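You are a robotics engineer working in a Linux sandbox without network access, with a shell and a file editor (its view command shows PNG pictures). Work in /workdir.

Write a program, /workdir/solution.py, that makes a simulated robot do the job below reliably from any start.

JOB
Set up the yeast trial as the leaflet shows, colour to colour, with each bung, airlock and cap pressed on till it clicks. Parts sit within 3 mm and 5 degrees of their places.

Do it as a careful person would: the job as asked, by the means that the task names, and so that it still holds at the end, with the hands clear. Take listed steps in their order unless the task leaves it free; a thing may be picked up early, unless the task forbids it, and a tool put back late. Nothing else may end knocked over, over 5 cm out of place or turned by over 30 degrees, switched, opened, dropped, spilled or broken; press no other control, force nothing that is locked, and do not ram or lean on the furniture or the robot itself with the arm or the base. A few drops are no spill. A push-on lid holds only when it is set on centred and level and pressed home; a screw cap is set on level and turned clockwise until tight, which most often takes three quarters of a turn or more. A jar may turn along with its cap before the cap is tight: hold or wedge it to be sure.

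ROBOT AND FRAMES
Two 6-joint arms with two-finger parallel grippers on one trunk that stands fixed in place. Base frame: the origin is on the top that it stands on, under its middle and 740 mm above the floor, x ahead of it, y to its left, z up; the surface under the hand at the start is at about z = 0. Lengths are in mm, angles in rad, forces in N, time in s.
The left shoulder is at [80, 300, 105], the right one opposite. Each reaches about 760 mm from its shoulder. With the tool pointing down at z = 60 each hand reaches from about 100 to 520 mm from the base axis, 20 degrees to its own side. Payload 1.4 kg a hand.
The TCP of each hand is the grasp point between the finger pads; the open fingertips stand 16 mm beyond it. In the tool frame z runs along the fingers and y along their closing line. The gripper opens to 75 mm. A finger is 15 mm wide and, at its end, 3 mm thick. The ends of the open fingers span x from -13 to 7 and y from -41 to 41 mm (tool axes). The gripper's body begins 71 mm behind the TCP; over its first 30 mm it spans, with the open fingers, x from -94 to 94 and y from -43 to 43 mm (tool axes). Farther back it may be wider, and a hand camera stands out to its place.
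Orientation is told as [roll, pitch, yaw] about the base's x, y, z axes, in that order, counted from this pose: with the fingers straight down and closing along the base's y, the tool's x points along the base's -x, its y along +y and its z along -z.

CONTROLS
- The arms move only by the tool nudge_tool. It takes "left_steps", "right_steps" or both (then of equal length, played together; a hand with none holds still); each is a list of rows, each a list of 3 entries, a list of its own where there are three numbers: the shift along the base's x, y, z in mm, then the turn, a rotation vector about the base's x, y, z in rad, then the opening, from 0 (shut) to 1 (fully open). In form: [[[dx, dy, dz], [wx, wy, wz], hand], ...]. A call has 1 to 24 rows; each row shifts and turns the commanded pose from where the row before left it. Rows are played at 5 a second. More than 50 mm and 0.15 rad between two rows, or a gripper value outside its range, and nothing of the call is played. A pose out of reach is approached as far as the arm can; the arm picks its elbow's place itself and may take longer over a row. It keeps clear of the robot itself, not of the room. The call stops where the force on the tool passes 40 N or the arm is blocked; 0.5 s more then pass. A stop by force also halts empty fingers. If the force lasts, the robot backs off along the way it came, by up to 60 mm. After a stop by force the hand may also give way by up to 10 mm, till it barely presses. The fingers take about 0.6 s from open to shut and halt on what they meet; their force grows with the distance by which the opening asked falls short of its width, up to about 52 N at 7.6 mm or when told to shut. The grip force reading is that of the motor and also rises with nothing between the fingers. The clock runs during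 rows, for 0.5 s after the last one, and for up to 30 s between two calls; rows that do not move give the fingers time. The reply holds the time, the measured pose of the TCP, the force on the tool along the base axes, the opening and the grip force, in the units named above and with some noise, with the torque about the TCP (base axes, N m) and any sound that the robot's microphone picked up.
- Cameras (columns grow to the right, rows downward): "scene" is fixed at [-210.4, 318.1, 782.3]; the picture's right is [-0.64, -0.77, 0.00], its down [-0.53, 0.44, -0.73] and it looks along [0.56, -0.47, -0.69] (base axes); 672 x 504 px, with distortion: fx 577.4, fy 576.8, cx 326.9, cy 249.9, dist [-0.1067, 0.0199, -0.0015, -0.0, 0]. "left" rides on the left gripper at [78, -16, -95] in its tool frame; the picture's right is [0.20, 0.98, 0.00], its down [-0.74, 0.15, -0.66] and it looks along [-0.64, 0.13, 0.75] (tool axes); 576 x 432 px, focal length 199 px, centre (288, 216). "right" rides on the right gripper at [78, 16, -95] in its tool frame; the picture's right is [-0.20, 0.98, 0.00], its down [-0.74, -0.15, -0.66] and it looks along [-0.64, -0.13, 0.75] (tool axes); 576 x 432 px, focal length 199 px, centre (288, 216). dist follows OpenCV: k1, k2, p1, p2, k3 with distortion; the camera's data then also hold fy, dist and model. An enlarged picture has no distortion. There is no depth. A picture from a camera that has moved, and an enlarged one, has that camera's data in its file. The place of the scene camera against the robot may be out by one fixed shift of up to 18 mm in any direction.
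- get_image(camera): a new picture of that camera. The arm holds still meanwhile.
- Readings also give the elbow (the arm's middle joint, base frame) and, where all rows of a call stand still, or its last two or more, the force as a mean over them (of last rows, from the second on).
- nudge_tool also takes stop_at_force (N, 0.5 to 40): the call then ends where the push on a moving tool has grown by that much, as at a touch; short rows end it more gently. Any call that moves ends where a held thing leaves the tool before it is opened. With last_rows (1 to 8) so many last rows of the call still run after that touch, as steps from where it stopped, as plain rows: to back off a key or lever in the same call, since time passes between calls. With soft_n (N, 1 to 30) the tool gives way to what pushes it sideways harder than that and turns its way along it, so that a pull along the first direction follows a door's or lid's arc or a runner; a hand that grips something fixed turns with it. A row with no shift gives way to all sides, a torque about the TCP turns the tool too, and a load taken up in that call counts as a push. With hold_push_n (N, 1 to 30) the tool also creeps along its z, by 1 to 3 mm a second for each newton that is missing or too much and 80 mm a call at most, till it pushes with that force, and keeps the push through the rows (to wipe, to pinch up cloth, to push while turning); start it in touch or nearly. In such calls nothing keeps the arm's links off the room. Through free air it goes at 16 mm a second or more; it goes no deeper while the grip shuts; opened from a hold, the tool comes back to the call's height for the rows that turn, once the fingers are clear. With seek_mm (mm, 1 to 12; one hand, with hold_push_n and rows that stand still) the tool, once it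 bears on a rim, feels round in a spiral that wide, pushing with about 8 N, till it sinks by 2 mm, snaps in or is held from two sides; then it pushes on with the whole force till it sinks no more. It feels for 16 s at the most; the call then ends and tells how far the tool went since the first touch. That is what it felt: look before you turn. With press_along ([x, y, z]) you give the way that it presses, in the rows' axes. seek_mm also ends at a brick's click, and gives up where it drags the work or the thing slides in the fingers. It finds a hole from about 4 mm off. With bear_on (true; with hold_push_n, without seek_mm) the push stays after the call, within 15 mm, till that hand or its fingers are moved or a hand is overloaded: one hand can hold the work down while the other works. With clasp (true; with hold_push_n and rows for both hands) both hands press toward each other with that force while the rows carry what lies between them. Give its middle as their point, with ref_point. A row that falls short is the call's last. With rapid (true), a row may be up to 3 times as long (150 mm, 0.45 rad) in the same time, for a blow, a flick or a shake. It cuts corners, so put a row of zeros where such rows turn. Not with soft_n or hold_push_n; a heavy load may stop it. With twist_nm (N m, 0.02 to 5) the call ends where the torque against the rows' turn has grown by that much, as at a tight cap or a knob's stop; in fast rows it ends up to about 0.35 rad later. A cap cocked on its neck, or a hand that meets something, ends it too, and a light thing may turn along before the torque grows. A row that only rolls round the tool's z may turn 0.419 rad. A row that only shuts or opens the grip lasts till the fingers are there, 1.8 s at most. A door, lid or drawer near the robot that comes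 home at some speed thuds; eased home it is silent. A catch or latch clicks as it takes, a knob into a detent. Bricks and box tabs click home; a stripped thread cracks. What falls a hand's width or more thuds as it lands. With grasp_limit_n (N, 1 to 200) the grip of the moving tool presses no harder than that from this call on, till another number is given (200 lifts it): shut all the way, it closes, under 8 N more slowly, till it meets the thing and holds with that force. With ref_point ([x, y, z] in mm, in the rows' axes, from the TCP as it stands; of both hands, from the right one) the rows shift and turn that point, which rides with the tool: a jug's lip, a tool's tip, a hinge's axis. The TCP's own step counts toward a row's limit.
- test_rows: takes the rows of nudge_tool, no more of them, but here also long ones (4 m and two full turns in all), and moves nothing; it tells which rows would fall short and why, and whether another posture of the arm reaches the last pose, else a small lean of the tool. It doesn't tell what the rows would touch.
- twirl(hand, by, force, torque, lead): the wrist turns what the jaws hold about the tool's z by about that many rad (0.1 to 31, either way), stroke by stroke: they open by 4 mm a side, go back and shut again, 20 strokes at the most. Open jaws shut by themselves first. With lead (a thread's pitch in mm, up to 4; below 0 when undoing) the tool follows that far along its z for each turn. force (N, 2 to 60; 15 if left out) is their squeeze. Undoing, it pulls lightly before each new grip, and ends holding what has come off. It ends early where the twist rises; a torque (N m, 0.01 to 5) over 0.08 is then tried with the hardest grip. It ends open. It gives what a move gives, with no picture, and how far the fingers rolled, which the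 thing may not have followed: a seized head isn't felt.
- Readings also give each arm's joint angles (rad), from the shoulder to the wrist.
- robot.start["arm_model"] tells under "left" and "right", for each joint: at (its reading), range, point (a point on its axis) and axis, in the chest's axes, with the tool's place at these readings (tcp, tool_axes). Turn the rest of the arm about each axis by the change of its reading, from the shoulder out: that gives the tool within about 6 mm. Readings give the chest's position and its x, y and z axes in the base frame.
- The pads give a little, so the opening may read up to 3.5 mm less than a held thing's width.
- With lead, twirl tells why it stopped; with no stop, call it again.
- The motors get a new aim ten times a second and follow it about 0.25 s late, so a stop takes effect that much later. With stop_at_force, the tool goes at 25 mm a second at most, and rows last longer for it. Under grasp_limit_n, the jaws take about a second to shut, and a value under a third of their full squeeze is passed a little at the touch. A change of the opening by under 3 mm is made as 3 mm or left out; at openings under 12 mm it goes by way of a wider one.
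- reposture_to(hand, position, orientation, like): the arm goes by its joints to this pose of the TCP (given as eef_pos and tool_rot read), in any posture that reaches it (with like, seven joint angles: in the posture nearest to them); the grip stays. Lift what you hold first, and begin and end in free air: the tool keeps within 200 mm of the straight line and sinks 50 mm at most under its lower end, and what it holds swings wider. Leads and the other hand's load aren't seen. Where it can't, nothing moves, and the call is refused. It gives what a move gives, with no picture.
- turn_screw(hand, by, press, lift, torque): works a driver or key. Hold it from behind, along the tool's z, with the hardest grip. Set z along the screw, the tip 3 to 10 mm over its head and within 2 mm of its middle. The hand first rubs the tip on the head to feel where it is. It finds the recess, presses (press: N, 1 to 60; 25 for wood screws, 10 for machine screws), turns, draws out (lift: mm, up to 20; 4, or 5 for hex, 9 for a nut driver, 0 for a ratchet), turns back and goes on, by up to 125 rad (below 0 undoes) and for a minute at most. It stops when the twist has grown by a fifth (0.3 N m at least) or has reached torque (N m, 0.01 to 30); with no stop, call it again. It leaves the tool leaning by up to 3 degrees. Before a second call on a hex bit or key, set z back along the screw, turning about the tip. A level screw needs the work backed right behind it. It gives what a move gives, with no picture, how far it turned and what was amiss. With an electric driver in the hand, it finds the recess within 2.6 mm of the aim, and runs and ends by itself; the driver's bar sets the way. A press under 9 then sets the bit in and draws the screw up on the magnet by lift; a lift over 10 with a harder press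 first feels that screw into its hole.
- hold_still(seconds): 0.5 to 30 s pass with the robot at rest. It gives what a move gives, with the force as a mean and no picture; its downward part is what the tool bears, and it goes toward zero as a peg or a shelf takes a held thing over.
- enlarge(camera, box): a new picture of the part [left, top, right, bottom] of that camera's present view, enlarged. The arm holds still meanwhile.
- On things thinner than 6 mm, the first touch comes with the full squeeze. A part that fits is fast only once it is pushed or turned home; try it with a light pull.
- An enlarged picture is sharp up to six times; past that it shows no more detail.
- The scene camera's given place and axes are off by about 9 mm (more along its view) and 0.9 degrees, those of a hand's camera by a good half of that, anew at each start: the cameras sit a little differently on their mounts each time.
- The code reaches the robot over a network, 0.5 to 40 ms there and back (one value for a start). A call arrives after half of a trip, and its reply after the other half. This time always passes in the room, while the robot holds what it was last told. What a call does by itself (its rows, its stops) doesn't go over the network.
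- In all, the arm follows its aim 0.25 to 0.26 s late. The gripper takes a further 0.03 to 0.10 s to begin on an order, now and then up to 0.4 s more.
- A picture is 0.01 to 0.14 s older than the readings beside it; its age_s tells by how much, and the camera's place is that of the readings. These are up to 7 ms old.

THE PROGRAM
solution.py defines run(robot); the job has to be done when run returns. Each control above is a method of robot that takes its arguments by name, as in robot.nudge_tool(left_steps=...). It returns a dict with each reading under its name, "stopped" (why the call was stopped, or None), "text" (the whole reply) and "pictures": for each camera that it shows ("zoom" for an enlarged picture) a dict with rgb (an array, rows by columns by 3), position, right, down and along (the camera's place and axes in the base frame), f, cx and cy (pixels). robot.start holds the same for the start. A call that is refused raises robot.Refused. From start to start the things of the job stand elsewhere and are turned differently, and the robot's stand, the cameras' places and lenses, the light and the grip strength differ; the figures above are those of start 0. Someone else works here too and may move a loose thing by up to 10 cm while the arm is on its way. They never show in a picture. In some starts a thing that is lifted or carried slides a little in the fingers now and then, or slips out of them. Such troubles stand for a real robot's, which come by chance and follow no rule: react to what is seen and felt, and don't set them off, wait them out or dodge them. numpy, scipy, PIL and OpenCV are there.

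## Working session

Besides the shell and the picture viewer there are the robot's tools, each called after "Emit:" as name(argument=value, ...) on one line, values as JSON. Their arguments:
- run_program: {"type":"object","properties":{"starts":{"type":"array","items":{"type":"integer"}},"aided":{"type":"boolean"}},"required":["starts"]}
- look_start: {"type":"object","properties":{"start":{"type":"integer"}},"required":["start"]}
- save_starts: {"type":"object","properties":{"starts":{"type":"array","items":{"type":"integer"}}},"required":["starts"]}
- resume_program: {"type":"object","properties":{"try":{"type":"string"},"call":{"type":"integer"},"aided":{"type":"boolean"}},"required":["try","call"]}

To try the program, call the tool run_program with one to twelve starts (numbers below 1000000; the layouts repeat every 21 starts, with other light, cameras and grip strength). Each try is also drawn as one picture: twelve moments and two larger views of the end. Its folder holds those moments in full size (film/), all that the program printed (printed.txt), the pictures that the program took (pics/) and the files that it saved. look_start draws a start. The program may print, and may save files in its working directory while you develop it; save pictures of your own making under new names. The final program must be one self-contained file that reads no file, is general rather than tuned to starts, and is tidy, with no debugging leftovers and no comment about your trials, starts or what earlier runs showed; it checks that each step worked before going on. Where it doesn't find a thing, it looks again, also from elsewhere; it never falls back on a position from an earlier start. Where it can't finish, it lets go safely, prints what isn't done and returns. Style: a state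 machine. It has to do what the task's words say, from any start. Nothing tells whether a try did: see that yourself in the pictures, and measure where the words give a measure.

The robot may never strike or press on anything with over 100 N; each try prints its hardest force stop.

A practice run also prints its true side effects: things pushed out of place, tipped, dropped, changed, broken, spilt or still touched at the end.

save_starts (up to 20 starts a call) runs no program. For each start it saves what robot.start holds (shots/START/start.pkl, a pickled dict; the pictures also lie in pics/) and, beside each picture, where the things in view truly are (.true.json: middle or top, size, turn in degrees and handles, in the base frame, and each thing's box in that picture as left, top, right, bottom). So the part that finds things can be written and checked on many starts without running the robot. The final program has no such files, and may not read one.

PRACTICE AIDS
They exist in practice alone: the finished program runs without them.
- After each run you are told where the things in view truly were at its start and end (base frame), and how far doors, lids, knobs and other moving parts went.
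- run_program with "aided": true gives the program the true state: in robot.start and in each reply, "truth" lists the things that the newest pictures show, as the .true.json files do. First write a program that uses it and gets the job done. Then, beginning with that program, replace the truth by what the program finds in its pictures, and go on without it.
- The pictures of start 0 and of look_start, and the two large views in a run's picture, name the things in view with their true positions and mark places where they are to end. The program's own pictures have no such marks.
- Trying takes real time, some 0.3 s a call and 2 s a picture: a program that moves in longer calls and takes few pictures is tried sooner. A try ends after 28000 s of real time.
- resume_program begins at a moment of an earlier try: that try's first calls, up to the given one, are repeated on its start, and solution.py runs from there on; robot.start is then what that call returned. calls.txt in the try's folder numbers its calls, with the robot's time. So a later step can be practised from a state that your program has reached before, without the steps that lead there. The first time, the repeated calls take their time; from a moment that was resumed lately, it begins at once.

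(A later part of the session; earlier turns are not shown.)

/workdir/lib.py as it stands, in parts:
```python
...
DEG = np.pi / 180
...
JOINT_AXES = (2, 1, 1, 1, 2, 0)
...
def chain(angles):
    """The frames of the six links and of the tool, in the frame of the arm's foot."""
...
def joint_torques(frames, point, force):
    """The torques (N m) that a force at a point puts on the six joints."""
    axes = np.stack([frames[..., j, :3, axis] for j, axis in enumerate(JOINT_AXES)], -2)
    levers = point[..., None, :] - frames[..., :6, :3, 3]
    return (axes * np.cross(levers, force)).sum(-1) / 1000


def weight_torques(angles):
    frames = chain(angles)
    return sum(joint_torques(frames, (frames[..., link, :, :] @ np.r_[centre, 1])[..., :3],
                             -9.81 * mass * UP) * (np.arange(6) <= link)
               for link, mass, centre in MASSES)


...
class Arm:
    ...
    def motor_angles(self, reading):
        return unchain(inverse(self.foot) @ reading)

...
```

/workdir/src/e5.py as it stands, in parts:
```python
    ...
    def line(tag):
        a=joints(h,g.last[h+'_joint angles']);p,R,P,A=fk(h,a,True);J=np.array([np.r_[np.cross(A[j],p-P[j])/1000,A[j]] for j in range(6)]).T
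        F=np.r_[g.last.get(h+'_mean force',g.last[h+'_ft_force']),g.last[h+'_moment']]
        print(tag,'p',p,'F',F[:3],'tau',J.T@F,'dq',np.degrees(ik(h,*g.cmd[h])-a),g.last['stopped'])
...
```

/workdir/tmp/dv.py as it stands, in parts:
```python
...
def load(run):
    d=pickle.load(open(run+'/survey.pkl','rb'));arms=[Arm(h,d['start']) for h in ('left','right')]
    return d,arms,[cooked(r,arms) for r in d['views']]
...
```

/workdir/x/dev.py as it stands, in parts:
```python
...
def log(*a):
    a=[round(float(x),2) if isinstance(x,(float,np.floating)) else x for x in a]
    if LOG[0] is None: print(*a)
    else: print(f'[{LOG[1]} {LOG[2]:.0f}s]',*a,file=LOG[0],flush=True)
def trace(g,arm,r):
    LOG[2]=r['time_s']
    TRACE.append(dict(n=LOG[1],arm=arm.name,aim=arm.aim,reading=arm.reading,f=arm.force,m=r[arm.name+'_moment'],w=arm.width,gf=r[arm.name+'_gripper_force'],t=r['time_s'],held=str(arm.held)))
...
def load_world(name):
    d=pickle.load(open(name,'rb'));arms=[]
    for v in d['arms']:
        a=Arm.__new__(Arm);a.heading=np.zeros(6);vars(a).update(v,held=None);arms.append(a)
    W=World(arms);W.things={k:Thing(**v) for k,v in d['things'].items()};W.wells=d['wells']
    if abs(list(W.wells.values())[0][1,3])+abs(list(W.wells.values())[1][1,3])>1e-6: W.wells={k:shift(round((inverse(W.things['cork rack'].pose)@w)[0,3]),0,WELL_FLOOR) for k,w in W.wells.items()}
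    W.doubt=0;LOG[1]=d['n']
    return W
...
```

```bash
cd /workdir && ./lg 025 1013 1070 'measure|settle| line |LINE_UP|INSERT|PUSH|RELEASE|CHECK|APPROACH|GRIP|CHOOSE|CARRY|LIFT|stance' 200; ./lg 025 729 770 'measure|settle| line |LINE_UP|INSERT|PUSH|RELEASE|CHECK|APPROACH|GRIP|CHOOSE|CARRY|LIFT|stance' 200; for r in 016 017 018 019 020 021 022 023; do echo $r; grep -h -B7 'heard: snap' runs/${r}_*/log.txt | grep -v measure | cut -c1-190; done
```

```text
[1015 1241s]    in 8 [0.9 0.3 1.2] [ 0.4 -0.4 -0.1] F [-0.3 -0.9  1.7] w 32.9 T0:[368.0, 1.0, 179.0] tilt 0 yaw -170.0 T0:[368.0, 0.0, 136.0] tilt 1 yaw 43.0
[1016 1242s]    in 2.5 [ 0.7 -0.3 -0.1] [ 0.5 -0.5 -0. ] F [0.5 0.4 2. ] w 32.9 T0:[367.0, 0.0, 172.0] tilt 0 yaw -170.0 T0:[368.0, 0.0, 136.0] tilt 0 yaw 43.0
[1017 1243s]    push 8.0 off [ 0.4 -1.  -1. ] [ 0.5 -0.3  0.2] F [1.  0.5 5.1] w 32.9 T0:[367.0, 0.0, 172.0] tilt 1 yaw -170.0 T0:[368.0, 0.0, 136.0] tilt 0 yaw 43.0
[1018 1243s]    push 11.1 off [ 0.3 -0.1 -1.6] [ 0.8 -0.5 -0. ] F [-1.9 -1.5  7.8] w 32.9 T0:[368.0, 0.0, 172.0] tilt 1 yaw -170.0 T0:[368.0, 0.0, 136.0] tilt 0 yaw 43.0
[1019 1244s]    push 13.8 off [ 0.4 -0.5 -2. ] [ 1.  -0.7  0.1] F [-1.3 -2.3  9.1] w 32.9 T0:[368.0, 0.0, 171.0] tilt 2 yaw -170.0 T0:[368.0, 0.0, 136.0] tilt 0 yaw 43.0
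[1020 1245s]    push 15.3 off [-0.2 -0.1 -2.4] [ 0.9 -1.1  0.1] F [-2.9 -2.  10.6] w 32.9 T0:[368.0, 0.0, 171.0] tilt 2 yaw -170.0 T0:[368.0, 0.0, 136.0] tilt 1 yaw 43.0
[1021 1246s]    push 16.8 off [-0.1 -0.5 -2.3] [ 1.1 -1.2  0.1] F [-1.1 -0.9  8.2] w 32.9 T0:[368.0, 0.0, 171.0] tilt 2 yaw -170.0 T0:[368.0, 0.0, 136.0] tilt 1 yaw 43.0
[1022 1247s]    push 18.3 off [ 0.6 -0.6 -2.8] [ 0.9 -1.2 -0.1] F [-2.9 -2.4  9.9] w 32.9 T0:[368.0, 0.0, 171.0] tilt 2 yaw -170.0 T0:[369.0, 0.0, 136.0] tilt 0 yaw 43.0
[1023 1248s]    push 19.8 off [-0.7  0.1 -3.4] [ 1.1 -1.4  0. ] F [-2.6 -2.2 10.6] w 32.9 T0:[368.0, 0.0, 171.0] tilt 2 yaw -171.0 T0:[369.0, 0.0, 136.0] tilt 0 yaw 43.0
[1024 1248s]    push 21.3 off [-1.2  0.3 -4. ] [ 1.1 -1.3  0. ] F [-2.6 -3.3 10.4] w 32.9 T0:[368.0, 0.0, 171.0] tilt 2 yaw -171.0 T0:[368.0, 0.0, 136.0] tilt 0 yaw 43.0
[1025 1249s]    push 22.8 off [-0.7  0.1 -4.5] [ 1.1 -1.3 -0.1] F [-2.8 -3.1 11.8] w 32.9 T0:[368.0, 0.0, 171.0] tilt 3 yaw -171.0 T0:[369.0, 1.0, 136.0] tilt 0 yaw 43.0
[1026 1250s]    push 24.3 off [-1.   0.6 -5. ] [ 1.5 -1.6 -0.1] F [-3.6 -3.5 12.2] w 32.9 T0:[368.0, 0.0, 171.0] tilt 3 yaw -171.0 T0:[369.0, 1.0, 136.0] tilt 0 yaw 43.0
[1027 1250s] SOUND heard: snap
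[1027 1251s]    push 25.8 off [-0.   0.3 -5.5] [ 0.8 -1.5 -0.3] F [-2.7 -2.5 14. ] w 32.9 T0:[368.0, 0.0, 170.0] tilt 2 yaw -171.0 T0:[369.0, 0.0, 136.0] tilt 0 yaw 43.0
[1032 1255s]    check [-0.5  3.   0.5] 0.53 True True
[1032 1255s]    move yellow cap right seat 3.06 tilt 40.0 [ 10.5  45.4 -22.5  67.9  40.2 -86.9]
[1043 1279s]    grip 39.9 10.3 [-0.9 -0.2  0.3]
[1057 1297s]    in 8 [-0.5  0.5  0.3] [0.2 0.2 0.1] F [1.4 1.3 1.4] w 39.9 T0:[367.0, 0.0, 220.0] tilt 1 yaw 165.0 T0:[368.0, 0.0, 170.0] tilt 0 yaw -171.0
[1058 1298s]    in 2.5 [-0.1  0.4  0.6] [0.3 0.  0. ] F [2.  2.1 1.9] w 39.9 T0:[368.0, 0.0, 215.0] tilt 1 yaw 165.0 T0:[368.0, 0.0, 170.0] tilt 0 yaw -171.0
[1059 1299s]    push 7.9 off [ 0.1  0.  -2.9] [-0.1  0.  -0.1] F [0.9 1.3 3.4] w 39.9 T0:[368.0, 0.0, 212.0] tilt 1 yaw 165.0 T0:[368.0, 0.0, 170.0] tilt 0 yaw -171.0
[1060 1300s]    push 9.4 off [ 2.3  2.4 -3.8] [ 0.6 -0.7 -0. ] F [0.2 1.5 7.8] w 39.9 T0:[370.0, 3.0, 213.0] tilt 1 yaw 165.0 T0:[370.0, 2.0, 170.0] tilt 1 yaw -171.0
[1061 1301s]    push 13.8 off [ 3.7  3.7 -4.5] [ 1.  -1.3  0. ] F [ 0.1 -0.8  7.1] w 39.9 T0:[372.0, 4.0, 213.0] tilt 2 yaw 165.0 T0:[371.0, 3.0, 171.0] tilt 1 yaw -171.0
[1062 1302s]    push 15.3 off [ 5.   4.4 -4.7] [ 1.4 -1.9 -0.2] F [1.1 0.7 8.5] w 39.9 T0:[373.0, 5.0, 213.0] tilt 2 yaw 165.0 T0:[372.0, 4.0, 171.0] tilt 2 yaw -171.0
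[1063 1304s]    push 16.8 off [ 2.2  0.  -6.1] [ 1.3 -1.8 -0.3] F [0.4 0.3 9.6] w 39.9 T0:[370.0, 2.0, 212.0] tilt 1 yaw 165.0 T0:[369.0, 1.0, 170.0] tilt 0 yaw -171.0
[1064 1304s] SOUND heard: snap
[1064 1305s]    push 18.3 off [ 1.7  0.3 -7.7] [ 1.2 -1.6 -0.2] F [-1.2 -2.   8.3] w 39.9 T0:[370.0, 1.0, 211.0] tilt 1 yaw 166.0 T0:[369.0, 1.0, 170.0] tilt 0 yaw -170.0
[1069 1308s]    check [ 0.4 -0.2  1. ] 0.96 True True
[1069 1308s] FINISH yellow cap
[729 887s]    in 3.0 [ 0.8 -3.3  5. ] [-0.8 -1.3 -0.2] F [ 1.  -1.9  6.8] w 35.0 T0:[371.0, -97.0, 146.0] tilt 1 yaw 63.0 T0:[372.0, -96.0, 73.0] tilt 2 yaw 50.0
[730 888s]    push 8.0 off [-0.9 -0.1 -2.7] [ 0.1  0.4 -0.1] F [-3.3  3.   0.2] w 35.0 T0:[370.0, -96.0, 143.0] tilt 1 yaw 63.0 T0:[371.0, -96.0, 72.0] tilt 0 yaw 55.0
[731 889s]    push 9.5 off [-1.2  0.2 -3.6] [-0.2  0.2 -0.1] F [-0.7 -0.4  8.6] w 35.0 T0:[370.0, -96.0, 143.0] tilt 1 yaw 63.0 T0:[371.0, -96.0, 72.0] tilt 0 yaw 55.0
[732 889s]    push 14.6 off [-0.4 -0.2 -5.3] [ 0.1  0.3 -0. ] F [-1.6  0.6 13.4] w 35.3 T0:[370.0, -97.0, 143.0] tilt 2 yaw 63.0 T0:[371.0, -96.0, 72.0] tilt 0 yaw 54.0
[733 890s]    push 19.4 off [  0.6  -1.7 -11.3] [ 0.1  0.3 -0.1] F [-0.8  1.  12.9] w 35.3 T0:[371.0, -97.0, 142.0] tilt 4 yaw 62.0 T0:[370.0, -96.0, 72.0] tilt 0 yaw 61.0
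[734 891s]    push 20.9 off [  1.7  -2.3 -18.4] [-0.2 -0.  -0.1] F [-0.9  0.4 13. ] w 35.3 T0:[371.0, -97.0, 142.0] tilt 4 yaw 62.0 T0:[370.0, -96.0, 72.0] tilt 0 yaw 62.0
[739 894s]    check [0.6 0.3 4.9] 4.94 False False
[739 894s]    move blue bung right press 0.0 tilt 50.03 [ 33.8 -13.3  27.4  26.9  -2.7   5.4]
[746 908s] PRESS blue bung
[752 920s]    push 7.0 off [ 0.  -0.  -1.7] [-0.1  0.   0. ] F [1.1 0.1 3.9] w 17.8 T0:[370.0, -96.0, 142.0] tilt 1 yaw 62.0 T0:[370.0, -96.0, 72.0] tilt 0 yaw 62.0
[753 921s]    push 9.9 off [ 2.1  1.1 -2.7] [ 0.3 -0.4 -0. ] F [-0.8 -0.3  5.6] w 17.8 T0:[370.0, -96.0, 142.0] tilt 0 yaw 62.0 T0:[370.0, -96.0, 72.0] tilt 0 yaw 62.0
[754 922s]    push 11.6 off [ 3.4  3.1 -3. ] [ 0.7 -1.   0.1] F [0.5 0.1 5.8] w 17.8 T0:[371.0, -96.0, 142.0] tilt 2 yaw 62.0 T0:[370.0, -96.0, 72.0] tilt 0 yaw 62.0
[755 923s]    push 13.1 off [ 3.   3.6 -3.2] [ 1.  -1.6  0.3] F [1.4 1.3 4. ] w 17.8 T0:[371.0, -96.0, 142.0] tilt 3 yaw 62.0 T0:[370.0, -96.0, 72.0] tilt 0 yaw 62.0
[756 924s]    push 14.6 off [ 0.8  1.9 -3.3] [ 1.1 -1.8  0.4] F [ 0.9 -0.3  5.3] w 17.8 T0:[371.0, -96.0, 142.0] tilt 3 yaw 62.0 T0:[370.0, -96.0, 72.0] tilt 0 yaw 62.0
[757 925s]    push 16.1 off [ 0.7  2.4 -3.5] [ 1.3 -2.1  0.4] F [0.6 0.  5.4] w 17.8 T0:[371.0, -96.0, 142.0] tilt 3 yaw 62.0 T0:[370.0, -96.0, 72.0] tilt 0 yaw 62.0
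[758 927s]    push 17.6 off [ 2.2  1.  -4. ] [ 1.2 -1.9  0.2] F [0.2 0.  6. ] w 17.8 T0:[371.0, -96.0, 142.0] tilt 3 yaw 62.0 T0:[370.0, -96.0, 72.0] tilt 0 yaw 62.0
[759 928s]    push 19.1 off [ 0.6  0.8 -4.2] [ 1.2 -2.2  0.3] F [1.4 0.6 7.8] w 17.8 T0:[371.0, -96.0, 142.0] tilt 4 yaw 62.0 T0:[370.0, -96.0, 72.0] tilt 0 yaw 62.0
[760 930s]    push 20.6 off [ 1.7 -0.1 -4.9] [ 1.4 -2.7  0.1] F [0.3 1.2 8.9] w 17.8 T0:[371.0, -96.0, 142.0] tilt 4 yaw 62.0 T0:[370.0, -96.0, 72.0] tilt 0 yaw 62.0
[761 931s]    push 22.1 off [ 2.  -0.7 -5.4] [ 1.1 -2.4  0.1] F [0.4 1.  8.4] w 17.8 T0:[371.0, -96.0, 142.0] tilt 4 yaw 62.0 T0:[370.0, -96.0, 72.0] tilt 0 yaw 62.0
[762 932s]    push 23.6 off [ 3.3 -0.8 -6. ] [ 1.3 -2.8 -0.1] F [-0.4  1.3 10. ] w 17.8 T0:[371.0, -96.0, 142.0] tilt 4 yaw 62.0 T0:[370.0, -96.0, 72.0] tilt 0 yaw 62.0
[763 934s]    push 25.1 off [ 1.7  1.  -6.3] [ 1.4 -3.2  0.4] F [2.6 0.9 8.2] w 17.8 T0:[371.0, -95.0, 141.0] tilt 5 yaw 62.0 T0:[370.0, -96.0, 72.0] tilt 0 yaw 62.0
[767 936s]    check [ 0.2 -0.1  4.9] 4.9 False False
[767 936s]    move blue bung right refit 0.0 tilt 50.0 [33.3 -8.4 23.5 31.7 -1.6  5. ]
016
017
018
[467 550s]    press 8 off [ 5.3 -0.6  7.5] [-0.7 -2.5  0.3] F [-1.6  3.4  5.9] w 32.9 T0:[379.0, -105.0, 192.0] tilt 1 yaw 17.0
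[468 551s]    press 12 off [ 4.8 -0.6  6.2] [-1.  -2.6  0.3] F [-1.8  2.9 10.7] w 32.9 T0:[379.0, -105.0, 191.0] tilt 1 yaw 17.0
[469 552s]    press 16 off [ 5.1 -1.2  5.4] [-1.1 -2.5  0.2] F [-2.9  1.1  7.3] w 32.9 T0:[379.0, -105.0, 191.0] tilt 1 yaw 17.0
[470 553s]    press 20 off [ 5.7 -0.9  4.1] [-1.4 -2.5  0.3] F [-4.   0.6 11.1] w 32.9 T0:[380.0, -105.0, 190.0] tilt 1 yaw 17.0
[471 554s]    press 24 off [ 5.7 -1.3  0.6] [-1.3 -2.2  0. ] F [-1.5  0.2  7.7] w 32.9 T0:[381.0, -105.0, 186.0] tilt 1 yaw 17.0
[472 555s]    press 28 off [ 5.9 -2.4 -1.7] [-1.6 -2.1 -0. ] F [-0.8  1.2  9. ] w 32.9 T0:[381.0, -106.0, 184.0] tilt 1 yaw 17.0
[473 556s]    press 32 off [ 5.5 -2.6 -4.8] [-1.8 -2.   0.1] F [ 0.1 -0.2  9.3] w 32.9 T0:[381.0, -106.0, 181.0] tilt 1 yaw 17.0
[474 557s] SOUND heard: snap
019
[358 435s] yellow bung 0 [ 3.5 -1.7  3.7] [-0.3 -1.   0.3] F [-2.7  1.8 15.7] T0:[375.0, -3.0, 142.0] tilt 11 yaw 113.0
[359 436s] yellow bung 3 [ 2.7 -1.8  2.5] [-0.1 -0.8  0.3] F [-1.3  2.5 19.3] T0:[375.0, -2.0, 141.0] tilt 11 yaw 113.0
[360 436s] yellow bung 6 [ 1.1  1.2 -0.1] [ 0.3 -0.2  0.5] F [-2.7  3.3 21.5] T0:[373.0, 0.0, 139.0] tilt 9 yaw 113.0
[361 437s] yellow bung 9 [-1.8  2.9 -1.6] [0.8 0.6 0.3] F [-2.9  2.3 22.1] T0:[370.0, 2.0, 138.0] tilt 7 yaw 113.0
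[362 438s] yellow bung 12 [-1.5  2.9 -4.8] [1.2 1.  0.4] F [-2.8  2.9 22.5] T0:[370.0, 2.0, 138.0] tilt 6 yaw 113.0
[363 439s] yellow bung 15 [-2.9  3.4 -8.4] [1.3 1.3 0.3] F [-2.6  3.2 25.4] T0:[371.0, 2.0, 137.0] tilt 5 yaw 113.0
[364 440s] yellow bung 18 [-3.2  3.3 -9.8] [1.1 1.1 0.4] F [-3.8  4.  33.4] T0:[371.0, 2.0, 137.0] tilt 4 yaw 113.0
[365 441s] SOUND heard: snap
--
[377 453s]    settle [1.1 0.3 0.4] [-0.  -0.6 -0.1] 7 [ 1.2 -0.6  1.6] [ 0.5  0.  -0.2]
[378 454s] red bung 0 [-1.5  1.1 -0.1] [0.2 0.4 0.3] F [ 0.7 -0.7  5.8] T0:[372.0, 95.0, 141.0] tilt 2 yaw 4.0
[379 454s] red bung 3 [-1.5  1.2 -0.6] [0.3 0.2 0.3] F [-1.   0.6  5.5] T0:[372.0, 95.0, 141.0] tilt 2 yaw 4.0
[380 455s] red bung 6 [-0.8  0.8 -0.9] [0.4 0.3 0.3] F [-3.3  2.5  7.9] T0:[372.0, 95.0, 141.0] tilt 3 yaw 4.0
[381 456s] red bung 9 [-0.5  1.9 -1.6] [0.6 0.5 0.4] F [-2.9  2.5 11.4] T0:[372.0, 95.0, 141.0] tilt 2 yaw 4.0
[382 457s] red bung 12 [-2.1  2.3 -3.1] [0.6 0.7 0.4] F [-1.7  1.6 17.3] T0:[371.0, 95.0, 140.0] tilt 0 yaw 4.0
[383 458s] red bung 15 [-2.4  2.  -3.9] [0.6 0.6 0.4] F [-2.8  2.5 18.1] T0:[371.0, 95.0, 140.0] tilt 0 yaw 4.0
[384 458s] SOUND heard: snap
020
[291 381s]    push 10 off [ 0.3  0.9 -1. ] [0.4 0.3 0.3] F [ 2.2  0.2 10.4] w 19.2 T0:[369.0, 97.0, 138.0] tilt 6 yaw 6.0
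[292 382s]    push 14 off [ 0.8  1.2 -2. ] [0.4 0.3 0.3] F [-0.5  1.5 11.3] w 19.2 T0:[369.0, 97.0, 138.0] tilt 6 yaw 5.0
[293 382s]    push 18 off [ 0.5  1.3 -2.5] [0.5 0.2 0.3] F [-1.8  0.4 17.1] w 19.2 T0:[369.0, 97.0, 138.0] tilt 6 yaw 5.0
[294 383s]    push 22 off [ 0.8  1.6 -3.4] [0.2 0.4 0.2] F [-1.3  0.3 22.4] w 19.2 T0:[369.0, 97.0, 137.0] tilt 5 yaw 5.0
[295 384s]    push 26 off [ 0.8  1.1 -6.3] [0.4 0.6 0.1] F [-3.4  1.1 22.8] w 19.2 T0:[369.0, 97.0, 137.0] tilt 5 yaw 4.0
[296 385s]    push 30 off [-0.   1.9 -9.4] [ 0.6  0.8 -0.1] F [-1.4  1.1 28.6] w 19.2 T0:[369.0, 97.0, 137.0] tilt 5 yaw 4.0
[297 385s]    push 34 off [ -0.    1.6 -10.6] [ 0.4  0.5 -0.2] F [-3.2  1.1 37.9] w 19.2 T0:[370.0, 97.0, 137.0] tilt 4 yaw 3.0
[298 385s] SOUND heard: snap
021
022
023
```

```bash
cd /workdir && cat > tmp/j3.py <<'EOF'
import sys,pickle
exec(open('/workdir/lib.py').read()+open('/workdir/x/dev.py').read())
run,a,b=sys.argv[1],int(sys.argv[2]),int(sys.argv[3])
import glob
d=glob.glob(f'/workdir/runs/{run}*')[0]
T=pickle.load(open(d+'/trace.pkl','rb'));W=load_world(sorted(glob.glob(d+'/state*.pkl'))[0])
np.set_printoptions(precision=2,suppress=True,linewidth=220,floatmode='fixed',sign=' ')
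for t in T:
    if a<=t['n']<=b:
        arm=W.arms[t['arm']=='right'];q=arm.motor_angles(t['reading']);qa=arm.motor_angles(t['aim'])
        fr=arm.foot@chain(q);tau=joint_torques(fr,fr[6,:3,3],t['f'])
        axes=np.array([fr[j,:3,ax] for j,ax in enumerate(JOINT_AXES)]);tau2=tau+axes@np.array(t['m'])
        print(t['n'],'lag',(qa-q)/DEG,'tau',tau2,'F',t['f'].round(1),'M',np.array(t['m']))
EOF
./py tmp/j3.py 025 1015 1028; ./py tmp/j3.py 025 750 764;  ./py tmp/j3.py 023 276 284
```

```text
1015 lag [ 0.12  0.67 -0.15 -0.95 -0.08 -0.03] tau [-0.17 -0.69 -0.44 -0.19 -0.13 -0.07] F [-0.30 -0.90  1.70] M [-0.04  0.04  0.02]
1016 lag [ 0.14  0.78 -0.46 -0.54 -0.16  0.08] tau [-0.05 -0.69 -0.84 -0.33  0.02 -0.02] F [ 0.50  0.40  2.00] M [-0.04  0.01 -0.02]
1017 lag [ 0.37  1.15 -0.23  1.85 -0.49 -0.00] tau [-0.15 -1.84 -2.07 -0.87  0.04 -0.05] F [ 1.00  0.50  5.10] M [-0.08 -0.01  0.00]
1018 lag [ 0.24  1.03  0.06  3.16 -0.09  0.05] tau [ 0.17 -3.07 -2.46 -1.13 -0.15 -0.12] F [-1.90 -1.50  7.80] M [-0.10  0.08  0.06]
1019 lag [ 0.34  1.18 -0.05  4.47 -0.28  0.21] tau [-0.32 -3.56 -2.82 -1.30 -0.35 -0.19] F [-1.30 -2.30  9.10] M [-0.14  0.10  0.00]
1020 lag [ 0.22  1.06 -0.20  5.84 -0.19  0.86] tau [ 0.29 -4.16 -3.27 -1.52 -0.22 -0.15] F [-2.90 -2.00 10.60] M [-0.13  0.16  0.03]
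1021 lag [ 0.23  1.16 -0.22  6.56 -0.13  1.00] tau [ 0.01 -3.18 -2.78 -1.27 -0.15 -0.09] F [-1.10 -0.90  8.20] M [-0.09  0.04 -0.04]
1022 lag [ 0.31  1.13 -0.01  6.73 -0.03  0.99] tau [ 0.17 -3.92 -2.94 -1.39 -0.27 -0.19] F [-2.90 -2.40  9.90] M [-0.15  0.10  0.04]
1023 lag [ 0.14  1.15 -0.15  7.69  0.05  1.12] tau [ 0.13 -4.24 -3.32 -1.61 -0.26 -0.11] F [-2.60 -2.20 10.60] M [-0.07  0.09  0.02]
1024 lag [ 0.05  1.31 -0.01  7.78  0.21  1.08] tau [-0.20 -4.24 -3.06 -1.53 -0.43 -0.17] F [-2.60 -3.30 10.40] M [-0.08  0.06  0.03]
1025 lag [ 0.11  1.38  0.13  8.11  0.33  1.10] tau [-0.08 -4.75 -3.58 -1.76 -0.39 -0.19] F [-2.80 -3.10 11.80] M [-0.11  0.05  0.03]
1026 lag [ 0.01  1.25  0.00  9.44  0.51  1.21] tau [ 0.03 -4.89 -3.51 -1.74 -0.43 -0.23] F [-3.60 -3.50 12.20] M [-0.15  0.11  0.02]
1027 lag [ 0.04  1.23  0.51  9.12  0.77  1.60] tau [ 0.06 -5.35 -4.29 -1.95 -0.30 -0.33] F [-2.70 -2.50 14.00] M [-0.29  0.15  0.02]
1028 lag [ 0.10  0.87 -0.26 -0.18 -0.12  0.02] tau [-0.41 -1.04  0.02 -0.05 -0.47 -0.22] F [-2.00 -3.40  2.50] M [-0.13  0.25  0.03]
750 lag [ 0.57 -0.12  0.05 -0.72 -0.39  0.16] tau [ 0.46 -0.60 -0.84 -0.36  0.21  0.06] F [-0.30  1.30  1.90] M [-0.01  0.02  0.00]
751 lag [ 0.52 -0.05  0.09 -0.54 -0.41  0.24] tau [-0.28 -0.25 -0.59 -0.34 -0.13 -0.07] F [ 1.40 -0.10  1.00] M [-0.03  0.01  0.03]
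752 lag [ 0.55  0.21  0.34  0.81 -0.30  0.21] tau [-0.19 -1.31 -1.80 -0.81 -0.08  0.01] F [ 1.10  0.10  3.90] M [ 0.04 -0.01  0.00]
753 lag [ 0.62  0.26  0.46  2.13 -0.33  0.18] tau [ 0.09 -1.97 -2.10 -0.69  0.06  0.03] F [-0.80 -0.30  5.60] M [ 0.02  0.04  0.02]
754 lag [ 0.49  0.08  0.52  3.47 -0.31  0.17] tau [-0.05 -2.05 -2.53 -1.06 -0.05 -0.04] F [ 0.50  0.10  5.80] M [ 0.00 -0.07  0.02]
755 lag [ 0.41  0.15  0.24  4.85 -0.23  0.20] tau [ 0.12 -1.38 -2.11 -1.09  0.03  0.02] F [ 1.40  1.30  4.00] M [ 0.04 -0.09  0.00]
756 lag [ 0.52  0.51  0.02  5.41 -0.27  0.19] tau [-0.27 -1.89 -2.39 -1.05 -0.15 -0.03] F [ 0.90 -0.30  5.30] M [ 0.03 -0.09  0.00]
757 lag [ 0.30  0.62 -0.15  6.35 -0.11  0.10] tau [-0.10 -1.95 -2.44 -1.07 -0.06 -0.03] F [ 0.60  0.00  5.40] M [ 0.04 -0.10  0.02]
758 lag [ 0.48  0.22  0.37  6.46 -0.09  0.03] tau [-0.01 -2.18 -2.63 -1.11 -0.04 -0.04] F [ 0.20  0.00  6.00] M [ 0.02 -0.12  0.03]
759 lag [ 0.29  0.49  0.31  6.93  0.09  0.12] tau [-0.15 -2.71 -3.62 -1.64 -0.13  0.01] F [ 1.40  0.60  7.80] M [ 0.02 -0.11 -0.05]
760 lag [ 0.46  0.70 -0.11  8.12  0.16  0.22] tau [ 0.28 -3.19 -4.04 -1.78  0.07  0.05] F [ 0.30  1.20  8.90] M [ 0.05 -0.16 -0.03]
761 lag [ 0.59  0.39  0.57  7.87  0.09  0.40] tau [ 0.21 -3.03 -3.83 -1.71  0.05  0.05] F [ 0.40  1.00  8.40] M [ 0.08 -0.16 -0.02]
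762 lag [ 0.63  0.34  0.50  8.85  0.18  0.48] tau [ 0.46 -3.59 -4.37 -1.85  0.17  0.09] F [-0.40  1.30 10.00] M [ 0.07 -0.12 -0.02]
763 lag [ 0.52  0.51  0.36  9.69 -0.05  0.84] tau [-0.23 -2.82 -4.08 -1.97 -0.11 -0.01] F [ 2.60  0.90  8.20] M [ 0.08 -0.11  0.02]
764 lag [ 0.76  0.32 -0.19  0.19 -0.41  0.17] tau [ 0.17 -0.31 -0.84 -0.48  0.08  0.07] F [ 1.10  1.40  1.30] M [ 0.00  0.04 -0.04]
276 lag [ 0.34  0.20 -0.03 -0.61 -0.43  0.64] tau [ 0.02 -0.18 -0.69 -0.55 -0.01 -0.02] F [ 1.90 -1.20  1.00] M [ 0.00  0.03  0.01]
277 lag [ 0.16  0.41  0.35 -0.58 -0.11  0.32] tau [ 0.14 -1.83 -0.79  0.51  0.07  0.01] F [-2.20  1.80  4.70] M [ 0.00 -0.04  0.02]
278 lag [ 0.12  0.76  0.40 -0.37 -0.23  0.35] tau [-0.08 -3.76 -3.02 -0.30 -0.02  0.02] F [ 0.00 -0.20 11.00] M [ 0.06  0.03 -0.02]
279 lag [ 0.21  0.96  0.58 -0.26 -0.20  0.28] tau [-0.07 -5.69 -4.32 -0.23 -0.06 -0.03] F [-0.90  0.30 16.30] M [ 0.02  0.02  0.02]
280 lag [ 0.14  1.39  0.52  0.09 -0.23  0.32] tau [-0.05 -6.85 -5.16 -0.26 -0.02 -0.00] F [-1.20  0.60 19.50] M [ 0.04 -0.02  0.00]
281 lag [ 0.08  1.30  1.04 -0.13 -0.19  0.26] tau [-0.21 -7.67 -4.95  0.55 -0.11 -0.01] F [-4.30  2.10 21.30] M [ 0.02 -0.01 -0.01]
282 lag [ 0.17  1.23  1.10 -0.14 -0.27  0.26] tau [ 0.25 -8.66 -6.34 -0.11  0.12  0.04] F [-1.40  1.70 24.70] M [ 0.05 -0.01  0.00]
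283 lag [ 0.15  1.81  1.19  0.03 -0.28  0.24] tau [  0.08 -11.50  -8.09   0.18   0.07   0.01] F [-3.60  2.50 32.50] M [ 0.07 -0.06  0.02]
284 lag [ 0.15  3.17  1.80  0.28 -0.26  0.21] tau [-0.14 -5.47 -3.39  0.53 -0.06 -0.01] F [-3.80  2.00 15.00] M [ 0.02 -0.02  0.00]
```

```bash
cd /workdir && ls runs/025_start1/pics | sed -n '1,6p'; ls runs/025_start1/fits | sed -n '1,30p' | tr '\n' ' '; python3 - <<'EOF'
import pickle,cv2,numpy as np,glob
ims=[]
for n in (241,271,275,310,350,352,253,272):
    f=glob.glob(f'/workdir/runs/025_start1/fits/{n:04d}*.pkl')
    if not f: continue
    d=pickle.load(open(f[0],'rb'));ims.append(cv2.imdecode(d['views'][0]['pic']['png'],1)[...,::-1])
ims=[cv2.resize(i,(576,432)) for i in ims][:6]
cv2.imwrite('/workdir/tmp/a.png',np.vstack([np.hstack(ims[:3]),np.hstack(ims[3:6])]))
EOF
```

```text
1000_zoom.json
1000_zoom.png
1003_zoom.json
1003_zoom.png
1005_zoom.json
1005_zoom.png
0239_m_bung.jpg 0239_m_bung.pkl 0241_m_bung.jpg 0241_m_bung.pkl 0245_m_bung.jpg 0245_m_bung.pkl 0248_m_bung.jpg 0248_m_bung.pkl 0250_m_bottle.jpg 0250_m_bottle.pkl 0252_m_bung.jpg 0252_m_bung.pkl 0253_m_bottle.jpg 0253_m_bottle.pkl 0255_m_bung.jpg 0255_m_bung.pkl 0256_m_bottle.jpg 0256_m_bottle.pkl 0258_m_bung.jpg 0258_m_bung.pkl 0259_m_bottle.jpg 0259_m_bottle.pkl 0271_m_bung.jpg 0271_m_bung.pkl 0272_m_bottle.jpg 0272_m_bottle.pkl 0275_m_bung.jpg 0275_m_bung.pkl 0277_m_bung.jpg 0277_m_bung.pkl 
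```

View /workdir/tmp/a.png

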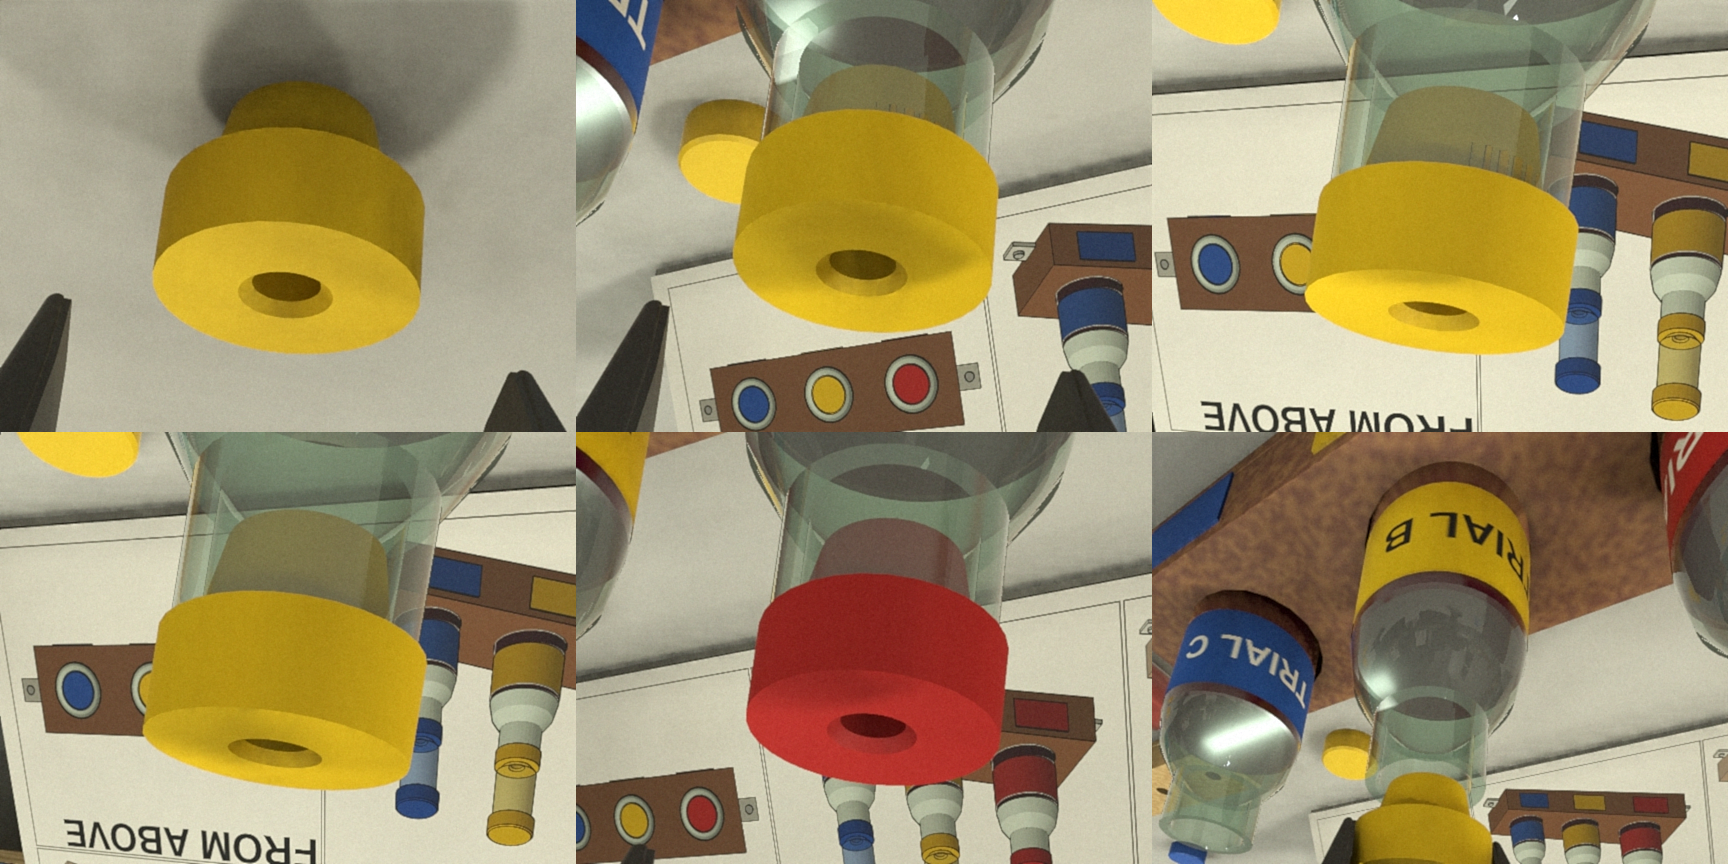

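```bash
cd /workdir && cat > tmp/j4.py <<'EOF'
import sys,pickle,glob
exec(open('/workdir/lib.py').read()+open('/workdir/x/dev.py').read())
np.set_printoptions(precision=2,suppress=True,linewidth=220,floatmode='fixed',sign=' ')
for run in sys.argv[1:]:
    d=glob.glob(f'/workdir/runs/{run}*')[0]
    T=pickle.load(open(d+'/trace.pkl','rb'));W=load_world('/workdir/runs/016_start1/state234.pkl')
    for name in ('left','right'):
        L=[];U=[];G=[]
        for t in T:
            if t['arm']!=name: continue
            arm=W.arms[t['arm']=='right'];q=arm.motor_angles(t['reading']);qa=arm.motor_angles(t['aim'])
            fr=arm.foot@chain(q);tau=joint_torques(fr,fr[6,:3,3],t['f'])
            axes=np.array([fr[j,:3,ax] for j,ax in enumerate(JOINT_AXES)]);tau2=tau+axes@np.array(t['m'])
            if np.isfinite(qa).all() and np.isfinite(q).all(): L.append(qa-q);U.append(tau2);G.append(weight_torques(q))
        L,U,G=map(np.array,(L,U,G))
        if len(L)<20: continue
        for j in range(6):
            A=np.c_[-U[:,j],-G[:,j],np.ones(len(L))];w=np.ones(len(L))
            for _ in range(5):
                c=np.linalg.lstsq(A*w[:,None],L[:,j]*w,rcond=None)[0];r=L[:,j]-A@c;w=1/np.hypot(1,r/(2*DEG))
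            print(run,name,j+1,'K',round(1/c[0],1),'grav deg/Nm',round(c[1]/DEG,3),'off',round(c[2]/DEG,2),'res',round(r.std()/DEG,2),'tau range',np.percentile(U[:,j],[1,99]),'lag',np.percentile(L[:,j],[1,99])/DEG)
EOF
./py tmp/j4.py 025 023
```

```text
025 left 1 K 347.7 grav deg/Nm 0.0 off -0.3 res 2.85 tau range [-0.70  0.55] lag [-1.98  0.57]
025 left 2 K 340.3 grav deg/Nm -0.132 off -0.2 res 1.14 tau range [-6.40  1.46] lag [-1.34  3.02]
025 left 3 K 474.4 grav deg/Nm 0.084 off -0.2 res 1.64 tau range [-4.57  1.42] lag [-3.90  1.09]
025 left 4 K 32.4 grav deg/Nm -0.12 off 0.04 res 2.03 tau range [-1.72  0.93] lag [-2.29  8.01]
025 left 5 K 14.2 grav deg/Nm 0.035 off 0.04 res 2.37 tau range [-0.29  1.41] lag [-7.53  2.35]
025 left 6 K 13.1 grav deg/Nm 18.223 off -0.19 res 2.62 tau range [-0.16  0.11] lag [-3.32  1.28]
025 right 1 K -4143.6 grav deg/Nm 0.0 off 0.26 res 2.04 tau range [-0.71  1.01] lag [-0.32  7.22]
025 right 2 K 338.4 grav deg/Nm -0.022 off 0.06 res 1.48 tau range [-4.88  1.02] lag [-0.59  2.47]
025 right 3 K 571.4 grav deg/Nm 0.207 off 1.11 res 1.3 tau range [-4.32  1.32] lag [-1.12  1.35]
025 right 4 K 14.8 grav deg/Nm -0.234 off -0.58 res 3.12 tau range [-1.90  0.88] lag [-3.26  9.36]
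025 right 5 K 46.9 grav deg/Nm 1.611 off -0.18 res 2.13 tau range [-0.42  0.37] lag [-1.77  0.98]
025 right 6 K 19.4 grav deg/Nm -37.012 off 0.34 res 2.0 tau range [-0.22  0.14] lag [-1.43  1.77]
023 left 1 K 273.4 grav deg/Nm 0.0 off 0.07 res 1.09 tau range [-2.66  1.17] lag [-1.75  0.99]
023 left 2 K 388.5 grav deg/Nm 0.066 off -0.37 res 1.7 tau range [-11.15   1.29] lag [-2.53  2.28]
023 left 3 K 610.0 grav deg/Nm -1.298 off -7.13 res 2.0 tau range [-7.92  1.44] lag [-2.14  2.08]
023 left 4 K 37.8 grav deg/Nm -0.029 off 0.1 res 4.15 tau range [-2.96  1.29] lag [-5.30 12.87]
023 left 5 K 13.2 grav deg/Nm 3.842 off 0.0 res 1.11 tau range [-1.94  0.97] lag [-3.69  7.53]
023 left 6 K 23.8 grav deg/Nm 21.035 off 0.07 res 3.85 tau range [-0.13  0.16] lag [-3.16 23.27]
023 right 1 K 424.8 grav deg/Nm 0.0 off -0.0 res 6.01 tau range [-0.49  0.60] lag [-20.78  10.28]
023 right 2 K 80.0 grav deg/Nm -0.03 off -0.44 res 3.0 tau range [-0.85  0.65] lag [-2.18 11.47]
023 right 3 K 64.6 grav deg/Nm 0.13 off 0.64 res 3.27 tau range [-0.68  1.15] lag [-10.96   5.68]
023 right 4 K 58.9 grav deg/Nm 0.713 off 0.49 res 5.32 tau range [-0.34  0.93] lag [-15.42  14.69]
023 right 5 K -76.2 grav deg/Nm 0.704 off 0.09 res 9.96 tau range [-0.25  0.28] lag [-36.92  14.19]
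023 right 6 K 7.4 grav deg/Nm 7.396 off 0.49 res 21.48 tau range [-0.09  0.13] lag [-62.89  53.94]
```

```bash
cd /workdir && cat > tmp/j5.py <<'EOF'
import sys,pickle,glob,re
exec(open('/workdir/lib.py').read()+open('/workdir/x/dev.py').read())
img=np.full((800,1500,3),255,'u1');W=load_world('/workdir/runs/016_start1/state234.pkl')
R=[(3,3),(13,3),(9,3),(3.2,14),(2.2,9),(.5,3)]
for j in range(6):
    x0,y0=250+500*(j%3),200+400*(j//3);cv2.line(img,(x0-240,y0),(x0+240,y0),(0,0,0));cv2.line(img,(x0,y0-190),(x0,y0+190),(0,0,0));cv2.putText(img,f'J{j+1} x:+-{R[j][0]}Nm y:+-{R[j][1]}deg',(x0-240,y0-170),0,.5,(0,0,0))
for run in sys.argv[1:]:
    d=glob.glob(f'/workdir/runs/{run}*')[0]
    T=pickle.load(open(d+'/trace.pkl','rb'));ns={int(m) for m in re.findall(r'\[(\d+) \d+s\]    (?:push|in|press) ',open(d+'/log.txt').read())}
    last=None
    for t in T:
        if t['n'] not in ns: last=None;continue
        arm=W.arms[t['arm']=='right'];q=arm.motor_angles(t['reading']);qa=arm.motor_angles(t['aim'])
        fr=arm.foot@chain(q);tau=joint_torques(fr,fr[6,:3,3],t['f'])
        axes=np.array([fr[j,:3,ax] for j,ax in enumerate(JOINT_AXES)]);tau2=tau+axes@np.array(t['m'])
        P=[(int(250+500*(j%3)-240*tau2[j]/R[j][0]),int(200+400*(j//3)-190*(qa-q)[j]/DEG/R[j][1])) for j in range(6)]
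        for j in range(6):
            c=(255,0,0) if t['arm']=='left' else (0,0,255);cv2.circle(img,P[j],2,c,-1)
            if last and j>2: cv2.line(img,last[j],P[j],(200,200,200))
        last=P
cv2.imwrite('/workdir/tmp/a.png',img)
EOF
./py tmp/j5.py 025 023 020 018
```

```text
(no output)
```

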